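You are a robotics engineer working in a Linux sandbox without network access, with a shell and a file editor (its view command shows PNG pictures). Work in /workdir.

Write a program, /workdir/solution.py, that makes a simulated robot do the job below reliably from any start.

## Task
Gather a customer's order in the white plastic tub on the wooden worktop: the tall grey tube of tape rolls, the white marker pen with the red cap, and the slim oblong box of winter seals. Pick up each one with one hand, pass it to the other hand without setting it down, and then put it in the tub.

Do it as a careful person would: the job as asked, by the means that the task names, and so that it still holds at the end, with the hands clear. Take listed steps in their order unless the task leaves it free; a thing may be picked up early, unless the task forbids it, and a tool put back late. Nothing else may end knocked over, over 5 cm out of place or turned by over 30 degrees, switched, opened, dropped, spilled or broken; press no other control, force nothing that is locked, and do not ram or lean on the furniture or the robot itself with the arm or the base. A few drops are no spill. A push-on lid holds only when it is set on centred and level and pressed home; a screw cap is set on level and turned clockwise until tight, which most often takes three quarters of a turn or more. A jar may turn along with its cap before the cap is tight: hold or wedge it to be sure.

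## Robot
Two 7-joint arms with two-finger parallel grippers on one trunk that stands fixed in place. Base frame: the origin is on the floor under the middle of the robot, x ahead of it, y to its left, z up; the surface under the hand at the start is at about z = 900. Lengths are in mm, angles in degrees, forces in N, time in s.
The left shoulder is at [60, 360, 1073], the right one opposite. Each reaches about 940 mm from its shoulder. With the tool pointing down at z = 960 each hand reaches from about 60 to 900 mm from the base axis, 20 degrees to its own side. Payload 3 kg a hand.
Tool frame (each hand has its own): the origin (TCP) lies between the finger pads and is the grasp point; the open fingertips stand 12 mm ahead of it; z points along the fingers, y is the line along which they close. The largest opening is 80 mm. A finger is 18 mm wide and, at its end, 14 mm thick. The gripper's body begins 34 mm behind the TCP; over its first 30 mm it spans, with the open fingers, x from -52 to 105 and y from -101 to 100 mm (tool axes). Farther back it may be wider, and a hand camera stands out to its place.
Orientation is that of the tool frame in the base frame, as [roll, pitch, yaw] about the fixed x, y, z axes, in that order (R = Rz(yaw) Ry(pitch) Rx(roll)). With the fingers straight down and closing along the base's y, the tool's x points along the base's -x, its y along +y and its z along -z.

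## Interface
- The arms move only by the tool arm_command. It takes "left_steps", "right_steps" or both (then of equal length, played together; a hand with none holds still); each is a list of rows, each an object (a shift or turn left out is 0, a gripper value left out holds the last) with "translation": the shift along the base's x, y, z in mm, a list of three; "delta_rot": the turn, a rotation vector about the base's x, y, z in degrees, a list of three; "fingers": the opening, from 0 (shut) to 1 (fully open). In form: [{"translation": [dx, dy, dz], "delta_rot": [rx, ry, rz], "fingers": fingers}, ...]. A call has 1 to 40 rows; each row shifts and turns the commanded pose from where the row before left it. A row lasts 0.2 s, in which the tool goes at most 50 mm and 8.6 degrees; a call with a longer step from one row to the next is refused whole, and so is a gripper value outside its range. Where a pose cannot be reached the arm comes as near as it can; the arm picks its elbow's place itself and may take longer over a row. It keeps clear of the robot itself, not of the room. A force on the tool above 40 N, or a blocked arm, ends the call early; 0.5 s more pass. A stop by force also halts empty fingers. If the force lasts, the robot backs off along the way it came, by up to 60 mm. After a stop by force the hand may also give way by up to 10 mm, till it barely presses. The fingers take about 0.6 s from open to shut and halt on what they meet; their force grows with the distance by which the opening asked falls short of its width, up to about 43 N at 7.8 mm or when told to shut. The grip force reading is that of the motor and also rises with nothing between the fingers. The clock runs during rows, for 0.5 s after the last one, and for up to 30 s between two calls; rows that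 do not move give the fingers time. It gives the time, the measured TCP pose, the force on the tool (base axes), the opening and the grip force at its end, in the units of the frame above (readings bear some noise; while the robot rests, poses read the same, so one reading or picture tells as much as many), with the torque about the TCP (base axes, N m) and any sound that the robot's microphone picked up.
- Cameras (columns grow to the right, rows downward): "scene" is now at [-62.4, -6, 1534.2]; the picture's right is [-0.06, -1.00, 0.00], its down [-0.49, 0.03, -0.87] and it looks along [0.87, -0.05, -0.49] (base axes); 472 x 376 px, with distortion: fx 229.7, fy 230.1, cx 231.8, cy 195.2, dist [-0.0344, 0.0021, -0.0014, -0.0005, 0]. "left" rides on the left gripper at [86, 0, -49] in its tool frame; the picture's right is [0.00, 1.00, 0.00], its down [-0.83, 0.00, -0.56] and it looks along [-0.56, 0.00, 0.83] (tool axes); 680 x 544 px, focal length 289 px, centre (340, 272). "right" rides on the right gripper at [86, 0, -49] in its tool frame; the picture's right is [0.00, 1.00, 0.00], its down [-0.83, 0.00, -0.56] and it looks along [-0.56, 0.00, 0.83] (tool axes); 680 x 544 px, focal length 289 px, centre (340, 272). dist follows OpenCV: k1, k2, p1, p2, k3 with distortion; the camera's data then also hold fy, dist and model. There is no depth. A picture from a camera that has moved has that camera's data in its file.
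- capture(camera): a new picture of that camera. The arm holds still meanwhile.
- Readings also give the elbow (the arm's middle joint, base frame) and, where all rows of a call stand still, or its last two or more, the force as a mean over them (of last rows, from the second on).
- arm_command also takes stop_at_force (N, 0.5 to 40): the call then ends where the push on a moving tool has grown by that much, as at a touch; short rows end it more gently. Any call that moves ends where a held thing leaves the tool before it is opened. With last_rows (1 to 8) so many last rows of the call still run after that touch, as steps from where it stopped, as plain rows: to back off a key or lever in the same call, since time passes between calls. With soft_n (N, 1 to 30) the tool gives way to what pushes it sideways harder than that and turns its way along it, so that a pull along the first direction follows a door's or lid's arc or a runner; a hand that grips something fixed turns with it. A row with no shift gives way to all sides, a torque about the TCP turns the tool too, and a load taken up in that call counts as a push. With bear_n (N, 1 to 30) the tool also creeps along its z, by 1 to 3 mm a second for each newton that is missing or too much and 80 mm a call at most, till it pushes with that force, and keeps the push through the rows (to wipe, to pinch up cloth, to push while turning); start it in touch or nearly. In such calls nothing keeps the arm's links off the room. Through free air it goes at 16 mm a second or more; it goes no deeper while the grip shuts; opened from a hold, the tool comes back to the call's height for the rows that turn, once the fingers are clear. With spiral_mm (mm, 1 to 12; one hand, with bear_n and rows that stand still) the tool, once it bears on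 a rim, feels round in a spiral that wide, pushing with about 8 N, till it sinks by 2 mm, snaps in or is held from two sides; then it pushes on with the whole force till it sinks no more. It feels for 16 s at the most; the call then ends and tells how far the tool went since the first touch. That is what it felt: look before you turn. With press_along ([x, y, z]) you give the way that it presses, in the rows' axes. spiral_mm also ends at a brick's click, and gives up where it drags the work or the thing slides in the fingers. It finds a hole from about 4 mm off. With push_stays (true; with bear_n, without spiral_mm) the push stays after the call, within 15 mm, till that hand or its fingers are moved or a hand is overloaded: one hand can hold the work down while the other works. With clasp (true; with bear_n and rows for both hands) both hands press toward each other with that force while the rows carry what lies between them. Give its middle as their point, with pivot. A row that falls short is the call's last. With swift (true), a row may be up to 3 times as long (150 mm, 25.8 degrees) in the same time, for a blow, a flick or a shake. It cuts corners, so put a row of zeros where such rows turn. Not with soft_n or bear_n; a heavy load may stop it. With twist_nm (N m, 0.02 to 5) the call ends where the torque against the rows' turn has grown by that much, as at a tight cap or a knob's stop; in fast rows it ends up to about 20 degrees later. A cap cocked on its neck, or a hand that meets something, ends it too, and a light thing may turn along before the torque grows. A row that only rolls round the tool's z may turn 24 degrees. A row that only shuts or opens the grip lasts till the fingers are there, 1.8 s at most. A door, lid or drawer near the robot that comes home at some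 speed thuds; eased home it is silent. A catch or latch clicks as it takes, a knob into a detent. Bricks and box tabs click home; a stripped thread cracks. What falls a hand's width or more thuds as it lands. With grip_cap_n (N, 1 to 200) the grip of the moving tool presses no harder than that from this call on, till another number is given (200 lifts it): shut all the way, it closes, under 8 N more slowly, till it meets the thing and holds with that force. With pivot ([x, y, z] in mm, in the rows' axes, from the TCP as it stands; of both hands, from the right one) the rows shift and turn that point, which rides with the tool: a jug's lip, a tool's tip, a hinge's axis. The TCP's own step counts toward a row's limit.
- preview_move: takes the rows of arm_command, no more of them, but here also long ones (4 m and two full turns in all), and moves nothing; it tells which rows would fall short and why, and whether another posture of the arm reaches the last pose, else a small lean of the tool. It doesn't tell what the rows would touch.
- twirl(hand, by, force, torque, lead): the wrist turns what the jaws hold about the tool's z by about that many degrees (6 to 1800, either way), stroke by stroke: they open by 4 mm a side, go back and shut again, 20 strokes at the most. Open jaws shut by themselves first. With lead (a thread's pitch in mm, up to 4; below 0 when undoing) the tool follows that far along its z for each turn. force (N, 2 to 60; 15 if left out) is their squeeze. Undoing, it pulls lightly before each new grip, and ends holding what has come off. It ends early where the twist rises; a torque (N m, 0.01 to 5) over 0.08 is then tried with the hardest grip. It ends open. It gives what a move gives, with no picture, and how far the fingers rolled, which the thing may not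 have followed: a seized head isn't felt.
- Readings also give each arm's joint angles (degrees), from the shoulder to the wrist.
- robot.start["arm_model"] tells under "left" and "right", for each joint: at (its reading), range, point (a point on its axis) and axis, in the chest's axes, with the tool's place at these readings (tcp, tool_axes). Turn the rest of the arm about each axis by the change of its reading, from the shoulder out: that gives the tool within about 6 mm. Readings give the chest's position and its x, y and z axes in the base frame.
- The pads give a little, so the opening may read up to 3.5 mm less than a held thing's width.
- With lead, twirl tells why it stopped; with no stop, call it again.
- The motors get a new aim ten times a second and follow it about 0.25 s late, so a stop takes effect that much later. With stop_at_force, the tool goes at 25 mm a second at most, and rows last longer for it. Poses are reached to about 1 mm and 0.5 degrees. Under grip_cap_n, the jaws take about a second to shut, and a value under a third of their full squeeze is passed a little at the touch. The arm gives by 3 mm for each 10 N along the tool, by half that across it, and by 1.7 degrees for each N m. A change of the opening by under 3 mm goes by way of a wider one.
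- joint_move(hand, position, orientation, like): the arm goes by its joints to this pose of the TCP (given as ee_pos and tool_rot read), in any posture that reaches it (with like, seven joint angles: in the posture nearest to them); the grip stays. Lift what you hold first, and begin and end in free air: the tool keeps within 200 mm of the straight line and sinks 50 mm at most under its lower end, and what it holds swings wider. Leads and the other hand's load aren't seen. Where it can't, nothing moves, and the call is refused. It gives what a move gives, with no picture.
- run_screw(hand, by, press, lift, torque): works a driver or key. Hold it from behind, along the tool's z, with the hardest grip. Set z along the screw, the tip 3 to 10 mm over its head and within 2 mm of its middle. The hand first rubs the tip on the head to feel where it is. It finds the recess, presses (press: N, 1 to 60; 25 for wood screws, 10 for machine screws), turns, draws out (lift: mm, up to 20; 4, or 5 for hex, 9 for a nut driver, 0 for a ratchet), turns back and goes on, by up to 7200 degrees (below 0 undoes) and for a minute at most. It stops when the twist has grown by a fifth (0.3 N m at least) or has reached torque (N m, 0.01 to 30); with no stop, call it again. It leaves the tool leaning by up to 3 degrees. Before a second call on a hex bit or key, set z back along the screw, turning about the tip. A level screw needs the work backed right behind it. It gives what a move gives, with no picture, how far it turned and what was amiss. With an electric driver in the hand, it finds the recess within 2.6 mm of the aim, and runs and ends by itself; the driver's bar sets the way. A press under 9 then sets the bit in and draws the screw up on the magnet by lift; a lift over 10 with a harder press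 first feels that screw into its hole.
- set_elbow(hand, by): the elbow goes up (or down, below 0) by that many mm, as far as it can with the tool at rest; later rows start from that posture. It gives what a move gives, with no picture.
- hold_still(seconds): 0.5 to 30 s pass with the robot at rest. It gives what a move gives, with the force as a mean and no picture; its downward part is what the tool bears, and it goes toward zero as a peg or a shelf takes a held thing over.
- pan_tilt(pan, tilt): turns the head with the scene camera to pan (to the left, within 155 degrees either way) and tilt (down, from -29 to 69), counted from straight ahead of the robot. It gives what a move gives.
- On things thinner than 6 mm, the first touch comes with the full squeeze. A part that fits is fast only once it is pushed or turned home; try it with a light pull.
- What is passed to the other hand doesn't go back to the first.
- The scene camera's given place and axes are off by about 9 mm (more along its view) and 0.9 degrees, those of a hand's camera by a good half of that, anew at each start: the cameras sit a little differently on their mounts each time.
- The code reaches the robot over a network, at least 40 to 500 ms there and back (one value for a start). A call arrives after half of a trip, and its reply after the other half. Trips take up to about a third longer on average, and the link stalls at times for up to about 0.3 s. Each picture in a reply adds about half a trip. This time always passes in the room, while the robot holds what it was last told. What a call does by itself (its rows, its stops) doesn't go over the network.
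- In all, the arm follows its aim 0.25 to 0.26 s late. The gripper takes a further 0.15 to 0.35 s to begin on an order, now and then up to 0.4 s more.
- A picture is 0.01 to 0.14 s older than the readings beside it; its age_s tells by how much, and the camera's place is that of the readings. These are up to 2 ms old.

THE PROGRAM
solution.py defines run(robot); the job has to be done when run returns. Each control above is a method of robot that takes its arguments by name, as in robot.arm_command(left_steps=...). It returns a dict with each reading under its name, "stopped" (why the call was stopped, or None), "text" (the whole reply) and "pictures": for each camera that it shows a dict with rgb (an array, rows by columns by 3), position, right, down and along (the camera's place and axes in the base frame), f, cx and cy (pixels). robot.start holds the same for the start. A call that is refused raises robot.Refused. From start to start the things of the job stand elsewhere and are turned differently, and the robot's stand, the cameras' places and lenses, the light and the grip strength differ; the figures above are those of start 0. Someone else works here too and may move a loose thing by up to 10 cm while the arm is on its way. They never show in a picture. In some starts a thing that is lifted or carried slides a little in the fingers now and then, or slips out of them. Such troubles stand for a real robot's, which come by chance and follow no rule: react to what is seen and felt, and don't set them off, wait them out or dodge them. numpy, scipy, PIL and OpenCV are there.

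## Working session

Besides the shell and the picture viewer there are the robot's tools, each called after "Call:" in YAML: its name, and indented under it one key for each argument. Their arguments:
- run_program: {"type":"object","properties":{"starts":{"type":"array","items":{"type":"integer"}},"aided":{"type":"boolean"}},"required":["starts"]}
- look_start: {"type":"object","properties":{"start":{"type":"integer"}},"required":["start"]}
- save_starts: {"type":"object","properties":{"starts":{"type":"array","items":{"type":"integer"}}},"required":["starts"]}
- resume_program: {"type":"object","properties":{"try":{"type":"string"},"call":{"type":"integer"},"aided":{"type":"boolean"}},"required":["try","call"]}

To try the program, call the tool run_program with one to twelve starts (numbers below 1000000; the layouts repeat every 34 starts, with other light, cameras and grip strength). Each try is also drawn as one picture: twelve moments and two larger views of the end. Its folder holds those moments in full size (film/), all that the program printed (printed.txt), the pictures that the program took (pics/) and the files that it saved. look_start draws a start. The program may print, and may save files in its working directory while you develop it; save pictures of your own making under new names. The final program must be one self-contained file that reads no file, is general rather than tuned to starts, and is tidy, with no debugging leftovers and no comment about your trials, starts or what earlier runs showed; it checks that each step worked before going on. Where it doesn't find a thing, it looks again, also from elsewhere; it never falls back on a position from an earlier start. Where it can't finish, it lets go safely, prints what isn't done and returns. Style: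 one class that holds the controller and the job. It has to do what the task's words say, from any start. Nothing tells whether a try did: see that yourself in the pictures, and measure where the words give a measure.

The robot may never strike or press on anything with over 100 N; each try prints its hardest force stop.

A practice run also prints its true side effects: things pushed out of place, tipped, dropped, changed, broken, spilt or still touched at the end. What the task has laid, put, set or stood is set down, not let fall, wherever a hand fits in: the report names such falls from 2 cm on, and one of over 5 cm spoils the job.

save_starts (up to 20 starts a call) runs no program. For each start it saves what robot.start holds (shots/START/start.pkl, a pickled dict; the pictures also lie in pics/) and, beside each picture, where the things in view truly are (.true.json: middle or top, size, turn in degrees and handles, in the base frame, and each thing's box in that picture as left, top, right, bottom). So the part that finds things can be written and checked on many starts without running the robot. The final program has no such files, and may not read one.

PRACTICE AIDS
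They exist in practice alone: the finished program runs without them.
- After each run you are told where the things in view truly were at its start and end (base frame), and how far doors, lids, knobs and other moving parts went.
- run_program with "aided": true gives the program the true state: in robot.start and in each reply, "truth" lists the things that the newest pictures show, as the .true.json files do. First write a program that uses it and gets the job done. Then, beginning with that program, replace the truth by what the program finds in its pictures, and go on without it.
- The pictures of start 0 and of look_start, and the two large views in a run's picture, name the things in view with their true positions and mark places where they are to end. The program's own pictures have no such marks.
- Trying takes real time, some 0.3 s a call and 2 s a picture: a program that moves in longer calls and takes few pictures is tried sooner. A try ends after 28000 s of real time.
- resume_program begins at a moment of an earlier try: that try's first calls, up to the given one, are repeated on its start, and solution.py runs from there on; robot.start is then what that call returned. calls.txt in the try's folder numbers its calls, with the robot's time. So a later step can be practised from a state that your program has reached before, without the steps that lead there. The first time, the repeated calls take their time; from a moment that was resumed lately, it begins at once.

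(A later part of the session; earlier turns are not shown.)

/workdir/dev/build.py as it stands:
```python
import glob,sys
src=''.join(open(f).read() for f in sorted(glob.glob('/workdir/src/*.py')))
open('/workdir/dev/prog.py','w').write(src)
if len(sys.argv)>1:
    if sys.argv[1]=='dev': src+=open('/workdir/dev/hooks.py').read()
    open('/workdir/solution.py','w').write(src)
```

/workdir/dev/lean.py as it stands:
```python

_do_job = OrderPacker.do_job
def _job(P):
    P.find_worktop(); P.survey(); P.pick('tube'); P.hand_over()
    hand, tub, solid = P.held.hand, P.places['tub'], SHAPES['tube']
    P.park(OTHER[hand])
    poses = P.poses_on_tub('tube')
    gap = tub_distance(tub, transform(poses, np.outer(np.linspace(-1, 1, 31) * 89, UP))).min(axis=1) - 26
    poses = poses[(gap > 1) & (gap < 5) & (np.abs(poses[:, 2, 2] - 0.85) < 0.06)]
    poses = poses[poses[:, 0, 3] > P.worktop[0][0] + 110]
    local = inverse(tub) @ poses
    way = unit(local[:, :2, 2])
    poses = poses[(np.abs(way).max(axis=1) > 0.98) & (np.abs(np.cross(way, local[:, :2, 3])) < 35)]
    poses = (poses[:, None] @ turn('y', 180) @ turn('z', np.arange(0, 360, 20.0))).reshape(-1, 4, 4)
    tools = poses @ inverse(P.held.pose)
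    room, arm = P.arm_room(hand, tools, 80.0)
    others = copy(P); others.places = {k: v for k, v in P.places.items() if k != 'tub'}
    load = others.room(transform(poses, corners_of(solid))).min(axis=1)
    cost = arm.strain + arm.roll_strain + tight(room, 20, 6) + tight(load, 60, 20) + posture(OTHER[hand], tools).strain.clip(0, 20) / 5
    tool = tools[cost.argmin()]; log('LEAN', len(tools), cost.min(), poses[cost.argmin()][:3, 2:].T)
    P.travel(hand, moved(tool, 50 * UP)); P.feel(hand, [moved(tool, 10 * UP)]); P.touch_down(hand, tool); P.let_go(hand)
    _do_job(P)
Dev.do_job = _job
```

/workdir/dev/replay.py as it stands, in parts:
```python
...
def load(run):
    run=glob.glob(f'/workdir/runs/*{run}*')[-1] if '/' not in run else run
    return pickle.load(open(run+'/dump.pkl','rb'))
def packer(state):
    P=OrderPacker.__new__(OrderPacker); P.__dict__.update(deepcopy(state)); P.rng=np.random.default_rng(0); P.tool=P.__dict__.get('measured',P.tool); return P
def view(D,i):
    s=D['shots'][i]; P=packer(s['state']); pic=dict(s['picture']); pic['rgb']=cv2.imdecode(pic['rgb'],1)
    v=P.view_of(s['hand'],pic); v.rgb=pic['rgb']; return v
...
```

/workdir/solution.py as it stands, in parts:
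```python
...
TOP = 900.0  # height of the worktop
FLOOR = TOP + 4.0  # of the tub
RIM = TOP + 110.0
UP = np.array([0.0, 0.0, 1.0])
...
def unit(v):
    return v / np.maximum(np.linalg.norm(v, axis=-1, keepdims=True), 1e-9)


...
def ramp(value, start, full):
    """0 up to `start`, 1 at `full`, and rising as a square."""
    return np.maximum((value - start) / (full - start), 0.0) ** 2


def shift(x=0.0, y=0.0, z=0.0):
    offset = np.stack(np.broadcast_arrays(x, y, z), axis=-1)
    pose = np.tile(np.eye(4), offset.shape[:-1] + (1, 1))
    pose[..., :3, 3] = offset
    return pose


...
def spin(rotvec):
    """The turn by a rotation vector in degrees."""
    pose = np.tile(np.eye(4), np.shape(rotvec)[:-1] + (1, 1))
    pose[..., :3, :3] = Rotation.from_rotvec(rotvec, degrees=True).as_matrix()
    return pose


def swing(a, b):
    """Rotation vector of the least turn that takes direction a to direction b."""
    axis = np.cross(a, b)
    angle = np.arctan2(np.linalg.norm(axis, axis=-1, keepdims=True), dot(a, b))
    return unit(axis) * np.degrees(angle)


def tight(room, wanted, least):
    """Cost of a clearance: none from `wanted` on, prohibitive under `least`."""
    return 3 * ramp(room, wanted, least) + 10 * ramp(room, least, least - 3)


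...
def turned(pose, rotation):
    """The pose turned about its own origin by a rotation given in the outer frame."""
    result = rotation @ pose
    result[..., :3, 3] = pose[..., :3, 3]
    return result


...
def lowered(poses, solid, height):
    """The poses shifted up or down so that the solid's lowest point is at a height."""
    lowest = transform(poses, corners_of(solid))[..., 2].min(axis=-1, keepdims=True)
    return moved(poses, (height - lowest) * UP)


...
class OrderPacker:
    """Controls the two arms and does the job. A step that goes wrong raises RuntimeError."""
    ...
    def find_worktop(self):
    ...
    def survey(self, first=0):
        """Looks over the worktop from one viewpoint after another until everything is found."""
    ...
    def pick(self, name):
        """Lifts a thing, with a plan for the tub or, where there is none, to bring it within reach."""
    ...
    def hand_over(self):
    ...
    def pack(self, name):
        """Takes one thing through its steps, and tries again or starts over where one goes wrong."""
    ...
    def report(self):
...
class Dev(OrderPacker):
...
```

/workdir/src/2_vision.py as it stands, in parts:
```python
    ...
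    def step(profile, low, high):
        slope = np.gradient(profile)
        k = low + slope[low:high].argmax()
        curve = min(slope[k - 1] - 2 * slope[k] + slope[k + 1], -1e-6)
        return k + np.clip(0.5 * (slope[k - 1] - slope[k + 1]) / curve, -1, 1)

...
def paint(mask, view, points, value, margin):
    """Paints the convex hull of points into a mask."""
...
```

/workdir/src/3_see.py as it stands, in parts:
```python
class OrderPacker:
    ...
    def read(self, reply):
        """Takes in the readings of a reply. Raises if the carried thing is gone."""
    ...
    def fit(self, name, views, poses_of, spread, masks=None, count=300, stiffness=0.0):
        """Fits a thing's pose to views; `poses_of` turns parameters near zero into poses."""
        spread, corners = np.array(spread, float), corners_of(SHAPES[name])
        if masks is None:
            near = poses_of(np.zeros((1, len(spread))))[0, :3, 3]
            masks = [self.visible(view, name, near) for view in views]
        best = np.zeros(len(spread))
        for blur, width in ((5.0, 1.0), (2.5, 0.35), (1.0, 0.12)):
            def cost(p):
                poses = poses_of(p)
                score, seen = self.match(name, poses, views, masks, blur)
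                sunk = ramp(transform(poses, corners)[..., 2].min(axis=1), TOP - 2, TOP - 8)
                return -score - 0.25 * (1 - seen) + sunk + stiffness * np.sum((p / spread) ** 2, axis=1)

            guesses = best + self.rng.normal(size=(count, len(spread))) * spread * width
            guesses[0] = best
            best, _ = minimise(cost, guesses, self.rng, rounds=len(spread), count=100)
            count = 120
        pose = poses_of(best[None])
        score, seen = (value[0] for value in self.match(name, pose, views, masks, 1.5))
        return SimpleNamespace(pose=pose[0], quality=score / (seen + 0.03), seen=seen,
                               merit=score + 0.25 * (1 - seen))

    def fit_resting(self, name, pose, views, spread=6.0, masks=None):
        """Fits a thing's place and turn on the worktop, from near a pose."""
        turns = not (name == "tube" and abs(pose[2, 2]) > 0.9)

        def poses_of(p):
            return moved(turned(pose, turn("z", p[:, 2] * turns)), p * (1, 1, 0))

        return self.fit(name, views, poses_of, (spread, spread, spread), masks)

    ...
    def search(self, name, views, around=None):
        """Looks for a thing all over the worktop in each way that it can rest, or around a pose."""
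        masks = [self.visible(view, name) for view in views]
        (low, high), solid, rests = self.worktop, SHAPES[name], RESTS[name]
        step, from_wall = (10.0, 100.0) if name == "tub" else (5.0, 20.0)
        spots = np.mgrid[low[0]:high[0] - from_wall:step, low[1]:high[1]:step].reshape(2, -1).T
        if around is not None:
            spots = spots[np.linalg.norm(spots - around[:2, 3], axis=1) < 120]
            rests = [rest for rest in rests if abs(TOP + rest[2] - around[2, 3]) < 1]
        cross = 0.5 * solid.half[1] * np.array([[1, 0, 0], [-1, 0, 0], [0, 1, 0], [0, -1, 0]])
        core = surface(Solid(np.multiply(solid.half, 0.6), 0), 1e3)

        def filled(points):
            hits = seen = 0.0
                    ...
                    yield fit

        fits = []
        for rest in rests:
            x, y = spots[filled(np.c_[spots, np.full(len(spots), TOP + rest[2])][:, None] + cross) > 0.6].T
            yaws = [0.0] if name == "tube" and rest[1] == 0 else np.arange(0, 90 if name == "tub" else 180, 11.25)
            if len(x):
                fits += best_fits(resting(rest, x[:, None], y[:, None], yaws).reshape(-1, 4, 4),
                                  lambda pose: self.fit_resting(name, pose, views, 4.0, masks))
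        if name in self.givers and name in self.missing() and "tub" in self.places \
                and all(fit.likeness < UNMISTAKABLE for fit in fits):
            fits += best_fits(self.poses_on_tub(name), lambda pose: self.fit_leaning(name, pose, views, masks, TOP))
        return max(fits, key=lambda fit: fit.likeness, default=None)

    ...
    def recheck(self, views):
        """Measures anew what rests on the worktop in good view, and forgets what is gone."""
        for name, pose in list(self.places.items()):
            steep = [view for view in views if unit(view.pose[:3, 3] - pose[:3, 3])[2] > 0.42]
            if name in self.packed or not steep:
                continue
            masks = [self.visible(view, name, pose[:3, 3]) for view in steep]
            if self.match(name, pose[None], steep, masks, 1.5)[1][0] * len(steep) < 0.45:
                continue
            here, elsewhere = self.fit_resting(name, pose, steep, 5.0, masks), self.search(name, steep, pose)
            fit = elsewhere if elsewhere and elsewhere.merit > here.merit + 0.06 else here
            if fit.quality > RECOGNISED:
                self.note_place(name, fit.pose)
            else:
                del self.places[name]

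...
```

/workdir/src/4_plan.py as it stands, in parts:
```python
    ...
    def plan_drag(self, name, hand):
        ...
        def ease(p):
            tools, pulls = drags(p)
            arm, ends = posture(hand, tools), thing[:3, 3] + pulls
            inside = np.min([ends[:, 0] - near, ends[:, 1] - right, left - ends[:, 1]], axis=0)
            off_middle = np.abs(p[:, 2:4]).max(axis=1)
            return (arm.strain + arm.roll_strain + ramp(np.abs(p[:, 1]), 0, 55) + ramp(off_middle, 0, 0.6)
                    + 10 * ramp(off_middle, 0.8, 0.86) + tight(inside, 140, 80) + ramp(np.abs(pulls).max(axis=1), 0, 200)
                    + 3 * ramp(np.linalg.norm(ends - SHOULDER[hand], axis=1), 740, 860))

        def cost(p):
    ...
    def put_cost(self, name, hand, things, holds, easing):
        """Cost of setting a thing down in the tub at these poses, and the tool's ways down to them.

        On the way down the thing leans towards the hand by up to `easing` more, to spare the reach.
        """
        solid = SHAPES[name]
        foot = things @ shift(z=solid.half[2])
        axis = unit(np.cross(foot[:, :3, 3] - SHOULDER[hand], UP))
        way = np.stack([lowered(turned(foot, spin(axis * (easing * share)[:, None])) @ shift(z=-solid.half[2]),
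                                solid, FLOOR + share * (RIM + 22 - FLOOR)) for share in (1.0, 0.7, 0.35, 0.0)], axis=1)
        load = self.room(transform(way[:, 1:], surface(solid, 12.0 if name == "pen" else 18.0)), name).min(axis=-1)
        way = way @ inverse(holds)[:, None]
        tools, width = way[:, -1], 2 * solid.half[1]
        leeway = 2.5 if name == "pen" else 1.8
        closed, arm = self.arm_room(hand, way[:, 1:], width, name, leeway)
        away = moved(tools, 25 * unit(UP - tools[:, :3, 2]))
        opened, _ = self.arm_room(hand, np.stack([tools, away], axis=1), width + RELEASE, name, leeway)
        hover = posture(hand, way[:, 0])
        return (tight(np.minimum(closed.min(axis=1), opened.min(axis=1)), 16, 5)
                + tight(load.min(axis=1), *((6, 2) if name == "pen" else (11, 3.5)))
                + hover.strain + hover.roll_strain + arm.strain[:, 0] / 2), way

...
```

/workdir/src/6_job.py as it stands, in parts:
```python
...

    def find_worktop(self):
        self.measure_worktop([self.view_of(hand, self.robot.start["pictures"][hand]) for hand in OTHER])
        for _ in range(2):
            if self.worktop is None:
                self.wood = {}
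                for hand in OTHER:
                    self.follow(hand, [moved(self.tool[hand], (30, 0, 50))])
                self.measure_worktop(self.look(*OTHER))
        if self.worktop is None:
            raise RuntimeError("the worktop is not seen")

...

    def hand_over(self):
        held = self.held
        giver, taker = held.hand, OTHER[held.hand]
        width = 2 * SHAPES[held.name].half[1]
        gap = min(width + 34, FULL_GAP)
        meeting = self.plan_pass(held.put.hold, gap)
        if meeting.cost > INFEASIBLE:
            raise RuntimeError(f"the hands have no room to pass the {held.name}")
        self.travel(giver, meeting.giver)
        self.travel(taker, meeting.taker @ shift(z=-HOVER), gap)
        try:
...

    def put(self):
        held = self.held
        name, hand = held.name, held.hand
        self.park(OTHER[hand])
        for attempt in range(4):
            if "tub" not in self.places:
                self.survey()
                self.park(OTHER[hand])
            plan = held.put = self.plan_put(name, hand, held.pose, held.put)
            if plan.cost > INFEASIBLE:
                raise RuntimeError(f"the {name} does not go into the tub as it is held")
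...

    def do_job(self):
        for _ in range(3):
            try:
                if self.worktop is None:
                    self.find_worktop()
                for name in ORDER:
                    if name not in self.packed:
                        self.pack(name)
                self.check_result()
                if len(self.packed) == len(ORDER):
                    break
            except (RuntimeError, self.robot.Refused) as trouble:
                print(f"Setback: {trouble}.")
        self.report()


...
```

```bash
cd /workdir; export OPENBLAS_NUM_THREADS=1
python3 - <<'EOF'
p='/workdir/src/3_see.py'; s=open(p).read()
def rep(old,new):
    global s
    assert s.count(old)==1,(s.count(old),old)
    s=s.replace(old,new)
rep('''            guesses = best + self.rng.normal(size=(count, len(spread))) * spread * width
            guesses[0] = best
''','''            guesses = best + self.rng.normal(size=(count, len(spread))) * spread * width
            guesses[::3] -= best  # in case the blurred outline has led astray
            guesses[0] = best
''')
rep('''    def fit_resting(self, name, pose, views, spread=6.0, masks=None):
''','''    def fit_resting(self, name, pose, views, masks, stiffness=0.0):
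''')
rep('''(spread, spread, spread), masks)''','''(4.5, 4.5, 4.5), masks, stiffness=stiffness)''')
rep('''self.fit_resting(name, pose, views, 4.0, masks))''','''self.fit_resting(name, pose, views, masks))''')
rep('''            here, elsewhere = self.fit_resting(name, pose, steep, 5.0, masks), self.search(name, steep, pose)
            fit = elsewhere if elsewhere and elsewhere.merit > here.merit + 0.06 else here
''','''            here = self.fit_resting(name, pose, steep, masks, 0.02 if len(steep) == 1 else 0.0)
            elsewhere = self.search(name, steep, pose)
            fit = elsewhere if elsewhere and elsewhere.merit > here.merit + 0.08 else here
''')
rep('''        """Fits a thing's pose to views; `poses_of` turns parameters near zero into poses."""
''','''        """Fits a thing's pose to views.

        `poses_of` turns parameters into poses, and `stiffness` holds the parameters near zero.
        """
''')
open(p,'w').write(s)
EOF
grep -n "fit_resting" src/*.py dev/hooks.py; python3 dev/build.py; cd dev; cat > t_recheck.py <<'EOF'
import sys,glob,time
from replay import *
runs=sorted(glob.glob('/workdir/runs/01[5-9]_*')+glob.glob('/workdir/runs/0[2-9][0-9]_*'))[::-1]
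part=int(sys.argv[1]); out=[]; t0=time.time()
for r in runs[part::2]:
    if time.time()-t0>500: break
    try: D=pickle.load(open(r+'/dump.pkl','rb'))
    except Exception: continue
    for e in D['events']:
        if e['kind']!='recheck' or len(e['views'])!=1: continue
        P=packer(e['state']); P.__dict__.setdefault('givers',{}); P.__dict__.setdefault('tub_was',None); vs=[view(D,i) for i in e['views']]
        before=dict(P.places); P.recheck(vs)
        for name,pose in before.items():
            t=e['truth'].get(name)
            if not t or P.places.get(name) is pose: continue
            er=lambda p: np.linalg.norm((p[:3,3]-t['centre'])[:2])
            out.append((r[-14:],e['views'][0],name,er(pose),er(P.places[name]) if name in P.places else 999))
pickle.dump(out,open(f'/tmp/prior{part}.pkl','wb'))
EOF
(python3 t_recheck.py 0 & python3 t_recheck.py 1; wait) 2>&1 | tail; python3 - <<'EOF'
import pickle,numpy as np
np.set_printoptions(suppress=True,precision=2,linewidth=200)
o=pickle.load(open('/tmp/prior0.pkl','rb'))+pickle.load(open('/tmp/prior1.pkl','rb'))
print(len(o))
for n in ('tube','pen','box','tub'):
    a=np.array([x[3:5] for x in o if x[2]==n and x[3]<9])
    print(n,len(a),'mean',a.mean(0),'p90',np.percentile(a,90,axis=0),'max',a.max(0))
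for x in o:
    if max(x[3:5])>6: print(x[:3],round(x[3],1),round(x[4],1))
EOF
```

```text
src/3_see.py:173:    def fit_resting(self, name, pose, views, masks, stiffness=0.0):
src/3_see.py:247:                                  lambda pose: self.fit_resting(name, pose, views, masks))
src/3_see.py:315:            here = self.fit_resting(name, pose, steep, masks, 0.02 if len(steep) == 1 else 0.0)
229
tube 49 mean [2.18 1.33] p90 [4.45 2.6 ] max [8.7  5.16]
pen 66 mean [2.25 1.74] p90 [3.44 2.83] max [6.01 5.29]
box 98 mean [2.55 1.54] p90 [4.19 2.96] max [7.99 7.83]
tub 1 mean [2.63 2.18] p90 [2.63 2.18] max [2.63 2.18]
('ns/030_start81', 51, 'box') 11.1 7.8
('ns/029_start94', 12, 'tube') 21.6 43.0
('ns/029_start94', 13, 'tube') 42.1 39.1
('/026_start1095', 2, 'box') 7.6 2.1
('/026_start1095', 7, 'box') 7.3 1.9
('/025_start1095', 4, 'box') 8.0 2.1
('/025_start1095', 4, 'tube') 7.1 0.9
('/025_start1055', 14, 'pen') 83.4 1.4
('/025_start1009', 5, 'tube') 11.8 14.2
('ns/017_start64', 28, 'box') 6.4 1.5
('ns/017_start60', 42, 'box') 75.0 1.4
('ns/017_start57', 5, 'tube') 11.7 13.0
('/031_start1009', 5, 'tube') 11.6 13.8
('ns/029_start91', 11, 'tube') 10.1 9.8
('ns/027_start13', 8, 'box') 6.1 1.2
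('/025_start1073', 26, 'box') 1.0 7.8
('ns/017_start67', 18, 'pen') 99.2 7.9
('ns/017_start67', 19, 'pen') 10.1 0.9
('ns/017_start61', 4, 'tube') 8.7 0.9
('ns/017_start61', 5, 'pen') 10.0 1.0
('ns/017_start61', 5, 'tube') 15.3 1.5
('ns/017_start61', 17, 'pen') 6.0 5.3
('ns/017_start61', 43, 'box') 16.8 5.0
('ns/017_start53', 4, 'box') 6.7 1.7
('ns/017_start53', 25, 'box') 10.3 9.7
```

```bash
cd /workdir; python3 - <<'EOF'
s=open('dev/lean.py').read()
s=s.replace('''_do_job = OrderPacker.do_job
def _job(P):
    P.find_worktop(); P.survey(); P.pick('tube'); P.hand_over()
''','''_put = Dev.put
LEANT = []
def _job(P):
    if LEANT: return _put(P)
''').replace('''    _do_job(P)
Dev.do_job = _job''','''    LEANT.append(1)
    raise RuntimeError('leant')
Dev.put = _job''')
s+='''
def _only_tube(P):
    LEANT.clear(); P.find_worktop(); P.pack('tube'); P.report()
Dev.do_job = _only_tube
'''
open('dev/lean.py','w').write(s)
EOF
python3 dev/build.py dev; cat dev/lean.py >> solution.py; python3 -c "import ast;ast.parse(open('solution.py').read())"
```

```text
(no output)
```

Call:
run_program:
  starts: [81,100,68]
  aided: true

```text
start 81: the program ran to its end; ended at 270 s after 147 calls; force stops 0; side effects: none; picture: runs/032_start81/film.png
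truly, at the start (base frame, mm): tape tube middle [834.0, -21.0, 989.0], turned 61.0 degrees; white tub middle [639.0, 176.0, 955.0], turned 11.0 degrees; marker pen middle [585.0, -136.0, 909.0], turned 57.0 degrees; half-size winter seal box middle [900.0, -210.0, 930.0], turned -63.0 degrees
truly, at the end (base frame, mm): tape tube middle [692.0, 144.0, 993.0], turned 72.0 degrees; white tub middle [639.0, 177.0, 955.0], turned 11.0 degrees; marker pen middle [585.0, -136.0, 909.0], turned 57.0 degrees; half-size winter seal box middle [900.0, -210.0, 930.0], turned -63.0 degrees
truly, parts that move: top drawer slides from 0 (shut) to 475 (open) mm: 0 at the start, 0 to 0 on the way, 0 at the end; second drawer slides from 0 (shut) to 475 (open) mm: 0 at the start, 0 to 0 on the way, 0 at the end
Setback with the tube: the tube slipped out.
Setback with the tube: the tube has shifted in the jaws.
Setback with the tube: leant.
Setback with the tube: something has been moved.
Done: the tube was passed and is in the tub.
Not done: the pen is not in the tub.
Not done: the box is not in the tub.
time 269.5 pics 29 calls 147 cpu 48

start 100: the program ran to its end; ended at 201 s after 103 calls; force stops 0; side effects: none; picture: runs/032_start100/film.png
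truly, at the start (base frame, mm): tape tube middle [774.0, -333.0, 989.0], turned 29.0 degrees; white tub middle [865.0, 22.0, 955.0], turned 153.0 degrees; marker pen middle [587.0, -279.0, 909.0], turned -13.0 degrees; half-size winter seal box middle [734.0, -210.0, 930.0], turned -77.0 degrees
truly, at the end (base frame, mm): tape tube middle [871.0, 15.0, 993.0], turned -9.0 degrees; white tub middle [867.0, 21.0, 955.0], turned 154.0 degrees; marker pen middle [587.0, -279.0, 909.0], turned -13.0 degrees; half-size winter seal box middle [734.0, -210.0, 930.0], turned -77.0 degrees
truly, parts that move: top drawer slides from 0 (shut) to 475 (open) mm: 0 at the start, 0 to 0 on the way, 0 at the end; second drawer slides from 0 (shut) to 475 (open) mm: 0 at the start, 0 to 0 on the way, 0 at the end
Setback with the tube: leant.
Done: the tube was passed and is in the tub.
Not done: the pen is not in the tub.
Not done: the box is not in the tub.
time 200.0 pics 22 calls 103 cpu 28

start 68: the program ran to its end; ended at 177 s after 88 calls; force stops 0; side effects: none; picture: runs/032_start68/film.png
truly, at the start (base frame, mm): tape tube middle [885.0, -125.0, 989.0], turned -17.0 degrees; white tub middle [659.0, 187.0, 955.0], turned -40.0 degrees; marker pen middle [627.0, -145.0, 909.0], turned -100.0 degrees; half-size winter seal box middle [832.0, -271.0, 930.0], turned 74.0 degrees
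truly, at the end (base frame, mm): tape tube middle [1047.0, 40.0, 926.0], turned -14.0 degrees; white tub middle [659.0, 187.0, 955.0], turned -40.0 degrees; marker pen middle [627.0, -145.0, 909.0], turned -100.0 degrees; half-size winter seal box middle [832.0, -271.0, 930.0], turned 74.0 degrees
truly, parts that move: top drawer slides from 0 (shut) to 475 (open) mm: 0 at the start, 0 to 0 on the way, 0 at the end; second drawer slides from 0 (shut) to 475 (open) mm: 0 at the start, 0 to 0 on the way, 0 at the end
Setback with the tube: leant.
Setback with the tube: the tube cannot be taken from where it is.
Setback with the tube: the tube cannot be taken from where it is.
Setback with the tube: the tube cannot be taken from where it is.
Setback with the tube: the tube cannot be taken from where it is.
Setback with the tube: the tube cannot be taken from where it is.
Setback with the tube: the tube cannot be taken from where it is.
Setback with the tube: the tube cannot be taken from where it is.
Not done: the tube is not in the tub.
Not done: the pen is not in the tub.
Not done: the box is not in the tub.
time 176.2 pics 22 calls 88 cpu 79
```

```bash
cd /workdir; for s in 81 100 68; do echo "--- $s"; grep -v "try \|near \|search pen\|search box" runs/032_start$s/log.txt | awk '/LEAN/{f=1} f' | head -48 | cut -c1-190; done
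```

```text
--- 81
 116.1 c69  LEAN 324 0.012502068875061261 [[  0.1  -0.4  -0.9]
 [665.1  31.1 991.4]]
 122.2 c72  touch from [ 655.8   59.7 1067.8] goal [ 655.7   59.4 1057.9]
 124.5 c73  STOP stopped in row 8 (left hand): the force on the tool changed by as much as was asked; the commanded pose now li [[-0.5, 0.5, -0.3]]
 127.5 c75  touched at [-0.2  0.1 -0.5] F [0.  0.1 2.2] M [-0.07, -0.02, -0.01]
 129.7 c76  gap left 76 -> 75.9 F [-0.7, 0.0, 0.5] at [ 655.4   59.5 1057.4]
 132.8 c78  == survey
 141.1 c85    fit tub [16, 17] q0.63 s0.73 err [ 2.7 -1.4  0. ] -1
 141.1 c85  search tube [16, 17] L1.00 q0.46 s0.50 [ 894.5 -179.3  926. ] err [ 230.5 -217.3  -64. ] 60 BIG
 141.1 c85  search tube [16, 17] L1.00 q0.46 s0.50 [ 894.4 -179.3  926. ] err [ 230.4 -217.3  -64. ] 60 BIG
 141.1 c85  search tube [16, 17] L1.15 q0.50 s0.50 [665.5   8.4 986.7] err [  1.5 -29.6  -3.3] 7 BIG
 141.1 c85  == pick tube
 141.1 c85  packing tube right 0.9 0.2 [ 53.6 -34.4   1.1   0.6  33.5   5.7  17.3   7.4]
 157.5 c91    fit tub [18] q1.00 s0.70 err [-0.9  2.4  0. ] -1
 157.5 c91    fit tube [18] q0.14 s1.00 err [ -2.8 -27.8  -3.3] 7 BIG
 157.5 c91  !! pick RuntimeError('something has been moved')
 157.5 c91  == survey
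 168.0 c98    fit tub [19, 20] q0.73 s0.91 err [1.4 1.1 0. ] 0
 168.0 c98  search tube [19, 20] L1.42 q0.63 s0.61 [664.9  37.7 990.1] err [ 0.9 -0.3  0.1] -0
 168.0 c98  search tube [19, 20] L1.42 q0.63 s0.61 [664.9  37.9 990.1] err [ 0.9 -0.1  0.1] -0
 168.0 c98  search tube [19, 20] L1.41 q0.62 s0.62 [664.7  37.5 990.2] err [ 0.7 -0.5  0.2] -0
 168.0 c98  == pick tube
 168.0 c98  packing tube right 1.0 0.1 [ 53.9 -34.1  -0.5   0.2  37.8   4.9  18.    3. ]
 188.2 c104   fit tub [21] q0.96 s0.65 err [-0.9  2.7  0. ] 0
 188.2 c104   fit tube [21] q0.40 s1.00 err [0.9 1.5 0.2] -0
 195.0 c107 gap right 0 -> 53.2 F [0.4, 0.1, 0.2] at [ 658.6   73.7 1053.5]
 197.6 c110   fit tube [22] q0.47 s0.85 err [ 0.7  5.3 -2.2] -0
 197.6 c110   fit tube [22] q0.49 s0.85 err [-0.2 10.  -2. ] -8 BIG
 197.6 c110 hold True change [-3.9  0.5  1.7] [-2.  0.  1.]
 197.6 c110 == hand_over
 197.6 c110 plan_pass 2.8 [ 729.2 -286.6 1005.2] [ -2.6  98.  -19.8] [ 707.8 -149.6 1040.5] [ 17.4 -91.6 -36.3]
 217.0 c118   fit tube [23, 24] q0.63 s0.94 err [ 0.8  0.7 -5.9] -0
 217.0 c118   fit tube [23, 24] q0.64 s0.93 err [ 1.8 -1.6 -6.6] -1 BIG
 217.0 c118 hold True change [-0.1 -0.8  0.4] [-0.6 -1.5  0.4]
 223.8 c123   fit tube [25, 26] q0.69 s0.94 err [ 0.6  0.8 -5.2] -0
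 223.8 c123   fit tube [25, 26] q0.69 s0.94 err [ 0.7  0.6 -4.9] 0
 223.8 c123 hold True change [ 0.9 -0.4 -0.3] [-0.1 -1.   0. ]
 226.8 c124 gap left 0 -> 52.2 F [-0.4, -1.1, 0.2] at [ 708.8 -147.6 1036.3]
 228.2 c125 gap right 77 -> 76.9 F [-0.9, -0.6, -0.7] at [ 727.8 -286.1 1005.1]
 229.7 c126 == put
 235.6 c128 plan_put tube left 0.0 [ 54.5 -36.7  -0.   -0.1  38.6   4.7  18.4   2.7]
 248.1 c135   fit tube [27, 28] q0.34 s0.81 err [0.7 0.4 0.1] -1
 248.1 c135   fit tube [27, 28] q0.34 s0.81 err [0.2 0.9 0.3] -1
 248.1 c135 hold True change [ 4.1  0.4 -1.5] [-0.1  0.2 -0. ]
 248.1 c135   fit tub [27, 28] q0.68 s0.59 err [-0.5  4.   0. ] -0
 248.1 c135   fit pen [27, 28] q0.75 s0.88 err [-1.9  0.7 -0.4] 0
 248.1 c135   fit box [27, 28] q0.79 s0.38 err [-1.1  3.6  0. ] 0
 248.1 c135 plan_put tube left 0.1 [ 53.6 -36.7  -0.2  -0.8  40.3   4.5  18.5   1.8]
--- 100
  73.6 c41  LEAN 558 0.8328068956021178 [[ -0.4   0.2  -0.9]
 [717.   58.5 990.9]]
  83.9 c44  touch from [ 748.3   43.8 1067.1] goal [ 748.5   44.  1057.4]
  86.5 c45  STOP stopped in row 9 (left hand): the force on the tool changed by as much as was asked; the commanded pose now li [[0.4, 0.9, 1.0]]
  89.8 c47  touched at [-0.5 -0.4 -1.1] F [2.1 0.5 3.4] M [0.02, 0.03, 0.0]
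  92.1 c48  gap left 76 -> 75.8 F [0.4, -0.3, 0.2] at [ 747.9   43.6 1056.3]
  95.3 c50  == survey
 102.8 c57    fit tub [12, 13] q0.75 s0.82 err [-1.3 -1.7  0. ] -1
 102.8 c57  search tube [12, 13] L1.33 q0.58 s0.55 [716.2  53.4 989.6] err [-5.8 -2.6  0.6] -2
 102.8 c57  search tube [12, 13] L1.36 q0.62 s0.54 [720.9  55.  988.2] err [-1.1 -1.  -0.8] 1
 102.8 c57  search tube [12, 13] L1.37 q0.61 s0.55 [719.5  54.6 988.9] err [-2.5 -1.4 -0.1] -0
 102.8 c57  == pick tube
 102.8 c57  packing tube right 2.8 4.1 [ 8.   5.9 -2.7  1.3  2.3 31.2 14.3  8.4]
 121.5 c63    fit tub [14] q0.64 s0.63 err [-1.9  1.1  0. ] -0
 121.5 c63    fit box [14] q0.73 s1.00 err [-0.6  0.5  0. ] 1
 121.5 c63    fit tube [14] q0.30 s0.88 err [ 2.7 -1.8 -0.1] -0
 129.8 c67  gap right 0 -> 52.5 F [0.2, -0.2, 0.8] at [ 759.9   37.2 1053.1]
 132.6 c70    fit tube [15] q0.32 s0.66 err [13.2 -3.  -2.3] -6 BIG
 132.6 c70    fit tube [15] q0.31 s0.64 err [16.4 -4.8  3. ] -6 BIG
 132.6 c70  hold True change [-3.  -1.1 -0.1] [ 0.3 -5.8 -0.5]
 132.6 c70  == hand_over
 132.6 c70  plan_pass 1.8 [ 670.3  144.1 1014.2] [-11.2  62.8 -77. ] [612.4 277.5 989.8] [ 40.3 -82.5 -39.8]
 146.4 c77    fit tube [16, 17] q0.75 s0.85 err [ 1.3 -2.6 -6.4] -1 BIG
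 146.4 c77    fit tube [16, 17] q0.74 s0.85 err [ 1.3 -2.5 -6.2] -0
 146.4 c77  hold True change [ 0.7 -0.5  0.9] [ 0.9  4.5 -1.1]
 152.9 c82    fit tube [18, 19] q0.78 s0.84 err [ 1.4 -2.9 -5.2] -1
 152.9 c82    fit tube [18, 19] q0.78 s0.85 err [ 1.4 -3.  -5.1] -1
 152.9 c82  hold True change [0.7 0.3 0.1] [ 0.  -0.2  0.2]
 156.5 c83  gap left 0 -> 51.7 F [0.3, -0.7, 0.8] at [ 605.1  278.6 1001. ]
 158.1 c84  gap right 76 -> 76.2 F [0.2, 1.2, 0.2] at [ 669.6  144.3 1014.3]
 159.9 c85  == put
 166.1 c87  plan_put tube left 3.3 [ 5.5 -8.3 -2.9  1.3 95.4 33.6 15.3  8.4]
 179.8 c94    fit tube [20, 21] q0.30 s0.84 err [ 4.8 -2.5 -1.1] -2
 179.8 c94    fit tube [20, 21] q0.30 s0.81 err [ 2.7 -1.5  1.7] -1
 179.8 c94  hold True change [-0.5 -0.  -0.1] [0.1 0.9 0. ]
 179.8 c94    fit tub [20, 21] q0.82 s0.57 err [ 1.2 -0.5  0. ] -2
 179.8 c94    fit pen [20, 21] q0.86 s0.50 err [-0.6  0.7 -0.4] -1
 179.8 c94    fit box [20, 21] q0.79 s0.50 err [-0.3 -1.1  0. ] 1
 179.8 c94  plan_put tube left 3.4 [ 5.6 -6.8 -2.6  1.2 95.1 33.4 15.2  8.5]
 188.7 c95  touch from [ 865.2   17.9 1079.4] goal [ 865.4   17.9 1068.8]
 191.4 c96  STOP stopped in row 9 (left hand): the force on the tool changed by as much as was asked; the commanded pose now li [[0.3, -0.1, -0.1]]
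 193.1 c97  touched at [-0.2  0.1 -1.8] F [0.6 0.  2.5] M [-0.02, -0.01, 0.01]
 195.4 c98  gap left 76 -> 76.0 F [0.7, 0.4, 0.7] at [ 865.2   18.  1067. ]
 200.0 c103 in tub tube [22, 23] q0.29 s0.82 [871.8  14.9 993. ] err [ 0.8 -0.1  0. ] 0 0 [904.0, 1082.0]
--- 68
  65.7 c38  LEAN 342 3.4112984606652064 [[  0.4  -0.4  -0.8]
 [748.5  48.6 987.7]]
  71.7 c41  touch from [ 719.6   78.9 1056.8] goal [ 720.7   78.  1048. ]
  74.5 c42  STOP stopped in row 10 (left hand): the force on the tool changed by as much as was asked; the commanded pose now l [[0.2, 0.2, -0.5]]
  77.6 c44  touched at [-0.   1.7 -3.5] F [-1.6  0.6  1.8] M [-0.11, -0.05, -0.05]
  79.0 c45  gap left 76 -> 76.0 F [-1.0, -0.4, -0.2] at [ 720.8   79.7 1042.3]
  82.0 c47  == survey
  89.4 c54    fit tub [10, 11] q0.97 s0.94 err [ 1.3 -0.7  0. ] -0
  89.4 c54  search tube [10, 11] L1.33 q0.48 s0.67 [1051.    36.7  926. ] err [ 4.  -3.3  0. ] 0
  89.4 c54  search tube [10, 11] L1.33 q0.48 s0.67 [1051.1   36.8  926. ] err [ 4.1 -3.2  0. ] 0
  89.4 c54  search tube [10, 11] L1.33 q0.48 s0.67 [1051.1   36.7  926. ] err [ 4.1 -3.3  0. ] 0
  89.4 c54  == pick tube
  89.4 c54  packing tube right 2111.8 0.2 [ 63.2   2.6   0.6  -0.2 -23.7  -0.6  17.6   6.3]
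  89.4 c54  plan_grasp tube left 3535.1 [1048.5   25.3  946.6] z [ 70.8 -59.9 -37.6]
  89.4 c54  plan_grasp tube right 2270.8 [1036.9  -26.9  937.6] z [ 81.1  27.9 -51.5]
  89.4 c54  == drag tube
  89.4 c54  !! drag RuntimeError('the tube cannot be taken from where it is')
  89.4 c54  !! pick RuntimeError('the tube cannot be taken from where it is')
  89.4 c54  == survey
 106.1 c61    fit tub [12, 13] q0.88 s0.87 err [-0.8 -1.8  0. ] 0
 106.1 c61  search tube [12, 13] L1.32 q0.48 s0.73 [1049.8   34.6  926. ] err [ 2.8 -5.4  0. ] 0
 106.1 c61  search tube [12, 13] L1.32 q0.48 s0.73 [1049.8   34.8  926. ] err [ 2.8 -5.2  0. ] 0
 106.1 c61  search tube [12, 13] L1.32 q0.48 s0.73 [1049.7   34.5  926. ] err [ 2.7 -5.5  0. ] 0
 106.1 c61  == pick tube
 106.1 c61  packing tube right 2467.8 0.3 [64.5  5.3 -0.2  0.1 29.1  2.4 16.   8.9]
 106.1 c61  plan_grasp tube left 3337.8 [1050.5   37.3  951.9] z [ 68.  -58.9 -43.6]
 106.1 c61  plan_grasp tube right 957.6 [1004.1 -140.1  937.7] z [ 77.7  23.5 -58.3]
 106.1 c61  == drag tube
 106.1 c61  !! drag RuntimeError('the tube cannot be taken from where it is')
 106.1 c61  !! pick RuntimeError('the tube cannot be taken from where it is')
 106.1 c61  == survey
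 116.4 c64    fit tub [14, 15] q0.87 s0.87 err [-0.6 -1.9  0. ] -0
 116.4 c64  search tube [14, 15] L1.32 q0.48 s0.73 [1049.8   34.8  926. ] err [ 2.8 -5.2  0. ] 0
 116.4 c64  search tube [14, 15] L1.32 q0.48 s0.73 [1049.8   34.8  926. ] err [ 2.8 -5.2  0. ] 0
 116.4 c64  search tube [14, 15] L1.32 q0.48 s0.73 [1049.8   34.9  926. ] err [ 2.8 -5.1  0. ] 0
 116.4 c64  == pick tube
 116.4 c64  packing tube right 2319.9 0.4 [ 56.5  -3.6  -0.4   0.5 -15.3   8.4  17.7   1.8]
 116.4 c64  plan_grasp tube left 3347.5 [1048.8   31.1  950.5] z [ 66.3 -61.9 -42.1]
 116.4 c64  plan_grasp tube right 2202.0 [1034.5  -23.   936. ] z [ 77.7  29.2 -55.8]
 116.4 c64  == drag tube
 116.4 c64  !! drag RuntimeError('the tube cannot be taken from where it is')
 116.4 c64  !! pick RuntimeError('the tube cannot be taken from where it is')
 116.4 c64  == survey
 135.1 c73    fit tub [16, 17] q0.92 s0.94 err [ 1.2 -1.3  0. ] 0
 135.1 c73  search tube [16, 17] L1.22 q0.37 s0.61 [1051.9   35.8  926. ] err [ 4.9 -4.2  0. ] 0
 135.1 c73  search tube [16, 17] L1.22 q0.37 s0.61 [1051.7   35.9  926. ] err [ 4.7 -4.1  0. ] 0
 135.1 c73  search tube [16, 17] L1.22 q0.37 s0.61 [1051.5   36.   926. ] err [ 4.5 -4.   0. ] 0
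 135.1 c73  == pick tube
```

```bash
cd /workdir; python3 dev/build.py; awk 'length>118{print FILENAME": "FNR": "length": "$0}' src/*.py; python3 - <<'EOF'
import ast,re,collections
src=open('/workdir/dev/prog.py').read(); t=ast.parse(src)
names=collections.Counter(re.findall(r'[A-Za-z_]\w*',src))
for n in ast.walk(t):
    if isinstance(n,(ast.FunctionDef,ast.ClassDef)) and names[n.name]<2: print('unused def',n.name)
for n in t.body:
    if isinstance(n,ast.Assign):
        for x in ast.walk(n.targets[0]):
            if isinstance(x,ast.Name) and names[x.id]<2: print('unused const',x.id)
    if isinstance(n,(ast.Import,ast.ImportFrom)):
        for a in n.names:
            if names[a.asname or a.name]<2: print('unused import',a.name)
for f in ast.walk(t):
    if isinstance(f,ast.FunctionDef):
        st={x.id for x in ast.walk(f) if isinstance(x,ast.Name) and isinstance(x.ctx,ast.Store)}|{a.arg for a in f.args.args}
        ld={x.id for x in ast.walk(f) if isinstance(x,ast.Name) and isinstance(x.ctx,ast.Load)}
        if st-ld-{'_','self'}: print(f.name,'unused',st-ld-{'_','self'})
nodoc=[f.name for c in t.body for f in (c.body if isinstance(c,ast.ClassDef) else [c]) if isinstance(f,ast.FunctionDef) and not ast.get_docstring(f) and f.end_lineno-f.lineno>7]
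print(nodoc)
EOF
```

```text
src/2_vision.py: 30: 123:         bottom = step(level[:, inner - 34:inner - 18].mean(axis=1), int(top) + height - 7, min(int(top) + height + 9, 540))
src/3_see.py: 130: 119:             paint(mask, view, np.mgrid[low[0]:high[0]:30j, low[1]:high[1]:60j, TOP:TOP + 1].reshape(3, -1).T, value, 0)
src/4_plan.py: 137: 121:                     + 10 * ramp(off_middle, 0.8, 0.86) + tight(inside, 140, 80) + ramp(np.abs(pulls).max(axis=1), 0, 200)
src/4_plan.py: 162: 119:                                 solid, FLOOR + share * (RIM + 22 - FLOOR)) for share in (1.0, 0.7, 0.35, 0.0)], axis=1)
src/4_plan.py: 360: 120:         level = turned(down, spin(swing(axis, np.sign(axis[2]) * UP if abs(axis[2]) > 0.6 else unit(axis * (1, 1, 0)))))
src/4_plan.py: 399: 119:             points = np.concatenate([np.reshape(a, (-1, 1, 3)) + (b - a)[:, None] * t[:, None] for a, b, t in legs], 1)
unused def __init__
['__init__', 'find_worktop', 'hand_over', 'put', 'report', 'do_job']
```

```bash
cd /workdir; export OPENBLAS_NUM_THREADS=1; python3 - <<'EOF'
def edit(p,*pairs):
    s=open(p).read()
    for old,new in pairs:
        assert s.count(old)==1,(p,s.count(old),old)
        s=s.replace(old,new)
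    open(p,'w').write(s)
edit('src/2_vision.py',
('''        bottom = step(level[:, inner - 34:inner - 18].mean(axis=1), int(top) + height - 7, min(int(top) + height + 9, 540))
''','''        lower = int(top) + height
        bottom = step(level[:, inner - 34:inner - 18].mean(axis=1), lower - 7, min(lower + 9, len(grey) - 4))
'''))
edit('src/3_see.py',
('''            paint(mask, view, np.mgrid[low[0]:high[0]:30j, low[1]:high[1]:60j, TOP:TOP + 1].reshape(3, -1).T, value, 0)
''','''            grid = np.mgrid[low[0]:high[0]:30j, low[1]:high[1]:60j, TOP:TOP + 1].reshape(3, -1).T
            paint(mask, view, grid, value, 0)
'''),
('''        """Looks for a thing all over the worktop in each way that it can rest, or around a pose."""
''','''        """Looks for a thing all over the worktop in each way that it can rest, or around a pose.

        What was lost on its way to the tub may also lean against it.
        """
'''))
edit('src/4_plan.py',
('''            return (arm.strain + arm.roll_strain + ramp(np.abs(p[:, 1]), 0, 55) + ramp(off_middle, 0, 0.6)
                    + 10 * ramp(off_middle, 0.8, 0.86) + tight(inside, 140, 80) + ramp(np.abs(pulls).max(axis=1), 0, 200)
''','''            return (arm.strain + arm.roll_strain + ramp(np.abs(p[:, 1]), 0, 55)
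                    + ramp(off_middle, 0, 0.6) + 10 * ramp(off_middle, 0.8, 0.86)
                    + tight(inside, 140, 80) + ramp(np.abs(pulls).max(axis=1), 0, 200)
'''),
('''        way = np.stack([lowered(turned(foot, spin(axis * (easing * share)[:, None])) @ shift(z=-solid.half[2]),
                                solid, FLOOR + share * (RIM + 22 - FLOOR)) for share in (1.0, 0.7, 0.35, 0.0)], axis=1)
''','''        way = np.stack([lowered(turned(foot, spin(axis * (easing * share)[:, None])) @ shift(z=-solid.half[2]),
                                solid, FLOOR + share * (RIM + 22 - FLOOR))
                        for share in (1.0, 0.7, 0.35, 0.0)], axis=1)
'''),
('''        level = turned(down, spin(swing(axis, np.sign(axis[2]) * UP if abs(axis[2]) > 0.6 else unit(axis * (1, 1, 0)))))
''','''        at_rest = np.sign(axis[2]) * UP if abs(axis[2]) > 0.6 else unit(axis * (1, 1, 0))
        level = turned(down, spin(swing(axis, at_rest)))
'''),
('''            points = np.concatenate([np.reshape(a, (-1, 1, 3)) + (b - a)[:, None] * t[:, None] for a, b, t in legs], 1)
''','''            points = np.hstack([np.reshape(a, (-1, 1, 3)) + (b - a)[:, None] * t[:, None] for a, b, t in legs])
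'''))
edit('src/6_job.py',
('''    def find_worktop(self):
''','''    def find_worktop(self):
        """Measures the worktop in the first pictures, or else from higher up."""
'''),
('''    def hand_over(self):
''','''    def hand_over(self):
        """Passes the carried thing in mid-air. The giver opens only when the taker has it."""
'''),
('''    def put(self):
''','''    def put(self):
        """Brings the carried thing over the tub, looks again, and lets go once it touches the floor."""
'''),
('''    def do_job(self):
''','''    def do_job(self):
        """Packs the things in turn, goes back for any that is still out, and says how it ended."""
'''))
EOF
python3 dev/build.py dev; grep -n "^class\|^def run" solution.py; sed -n '/def measure_hold/,/def room/p' solution.py
```

```text
467:class OrderPacker:
1628:def run(robot):
1639:class Spy:
1673:class Dev(OrderPacker):
1766:def run(robot):
    def measure_hold(self, views):
        """Measures how the carried thing sits in the jaws, where it can have slid and turned."""
        held = self.held

        def poses_of(p):
            x, y, z, roll, pitch, yaw = p.T
            return (self.tool[held.hand] @ shift(x, y, z) @ turn("y", pitch) @ turn("x", roll)
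                    @ turn("z", yaw) @ held.pose)

        fit = self.fit(held.name, views, poses_of, (4, 1, 4, 0.7, 4, 0.7), stiffness=0.006)
        slid = self.fit(held.name, views, poses_of, (18, 1, 18, 0.7, 20, 0.7), count=3000, stiffness=0.006)
        if slid.merit > fit.merit + (0.025 if len(views) > 1 else 0.18):
            fit = slid
        if fit.quality > 0.25:
            held.pose = inverse(self.tool[held.hand]) @ fit.pose
        return fit.quality > 0.25

    # ------------------------------------------------------------ planning

    def carried(self):
        return self.tool[self.held.hand] @ self.held.pose

    def room(self, points, ignore=None):
    def measure_hold(s, views):
        s.event('hold', views); b = s.held.pose
        r = super().measure_hold(views)
        s.events[-1]['pose'] = s.carried()
        d = s.held.pose @ inverse(b)
        log('hold', r, 'change', d[:3, 3], rotvec_between(np.eye(4), d))
        return r

    quiet = False
    def fit(s, name, views, *a, **k):
        f = super().fit(name, views, *a, **k)
        if not s.quiet: log('  fit', name, [v.id for v in views], f'q{f.quality:.2f} s{f.seen:.2f}', s.err(name, f.pose))
        return f

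    def plan_grasp(s, name, hand):
        g = super().plan_grasp(name, hand)
        log('plan_grasp' if s is MAIN else '    try grasp', name, hand, f'{g.cost:.1f}', g.tool[:3, 3], 'z', g.tool[:3, 2] * 100); return g

    def plan_put(s, name, hand, *a, **k):
        g = super().plan_put(name, hand, *a, **k)
        log('plan_put' if s is MAIN else '    try put', name, hand, f'{g.cost:.1f}', g.choice); return g

    def plan_packing(s, name):
        g, p = super().plan_packing(name)
        log('packing', name, g.hand, f'{g.cost:.1f} {p.cost:.1f}', p.choice); return g, p

    def plan_pass(s, *a):
        g = super().plan_pass(*a)
        log('plan_pass', f'{g.cost:.1f}', g.giver[:3, 3], g.giver[:3, 2] * 100, g.taker[:3, 3], g.taker[:3, 2] * 100); return g

    def set_gap(s, hand, gap):
        try: super().set_gap(hand, gap)
        finally: log('gap', hand, f'{gap:.0f} ->', s.gap[hand], 'F', SPY.last[hand + '_ft_force'], 'at', s.tool[hand][:3, 3])


def staged(k):
    def f(s, *a, **kw):
        log('==', k, *[x for x in a if isinstance(x, (str, tuple))])
        try: return getattr(OrderPacker, k)(s, *a, **kw)
        except Exception as e:
            log('!!', k, repr(e)); raise
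    return f
for k in ('survey', 'pick', 'hand_over', 'put', 'set_aside', 'look_into_tub', 'set_down', 'check_result', 'drag'):
    if hasattr(OrderPacker, k): setattr(Dev, k, staged(k))


def run(robot):
    global SPY, MAIN
    SPY = Spy(robot); Dev.shots = []
    MAIN = P = Dev(SPY); P.events = []
    try:
        P.do_job()
    except Exception:
        print(traceback.format_exc()[-900:]); log(traceback.format_exc())
    finally:
        pickle.dump(dict(shots=Dev.shots, events=P.events, joints=SPY.joints), open('dump.pkl', 'wb'))
        print('time', SPY.time, 'pics', SPY.npic, 'calls', SPY.calls, 'cpu', round(time.process_time()))


def _touch(s, hand, goal):
    log('touch from', s.tool[hand][:3, 3], 'goal', goal[:3, 3])
    OrderPacker.touch_down(s, hand, goal)
    log('touched at', (s.tool[hand] - goal)[:3, 3], 'F', s.force[hand], 'M', SPY.last[hand + '_moment'])
Dev.touch_down = _touch
```

Call:
run_program:
  starts: [97]
  aided: true

```text
start 97: the program ran to its end; ended at 314 s after 174 calls; force stops 0; side effects: none; picture: runs/033_start97/film.png
truly, at the start (base frame, mm): tape tube middle [774.0, -60.0, 989.0], turned 126.0 degrees; white tub middle [909.0, 172.0, 955.0], turned -83.0 degrees; marker pen middle [550.0, -225.0, 909.0], turned 100.0 degrees; half-size winter seal box middle [925.0, -333.0, 930.0], turned -71.0 degrees
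truly, at the end (base frame, mm): tape tube middle [929.0, 183.0, 993.0], turned -118.0 degrees; white tub middle [909.0, 172.0, 955.0], turned -83.0 degrees; marker pen middle [858.0, 171.0, 963.0], turned -174.0 degrees; half-size winter seal box middle [860.0, 208.0, 966.0], turned 105.0 degrees
truly, parts that move: top drawer slides from 0 (shut) to 475 (open) mm: 0 at the start, 0 to 0 on the way, 0 at the end; second drawer slides from 0 (shut) to 475 (open) mm: 0 at the start, 0 to 0 on the way, 0 at the end
Done: the tube was passed and is in the tub.
Done: the pen was passed and is in the tub.
Done: the box was passed and is in the tub.
time 312.5 pics 38 calls 174 cpu 35
```

```bash
cd /workdir; python3 dev/build.py final; tail -5 solution.py; grep -n "open(\|pickle\|truth" solution.py; md5sum solution.py; cp solution.py dev/final_v1.py
```

```text
        self.report()


def run(robot):
    OrderPacker(robot).do_job()
cc32b2d0ce29e06cea7b28ae4109c749  solution.py
```

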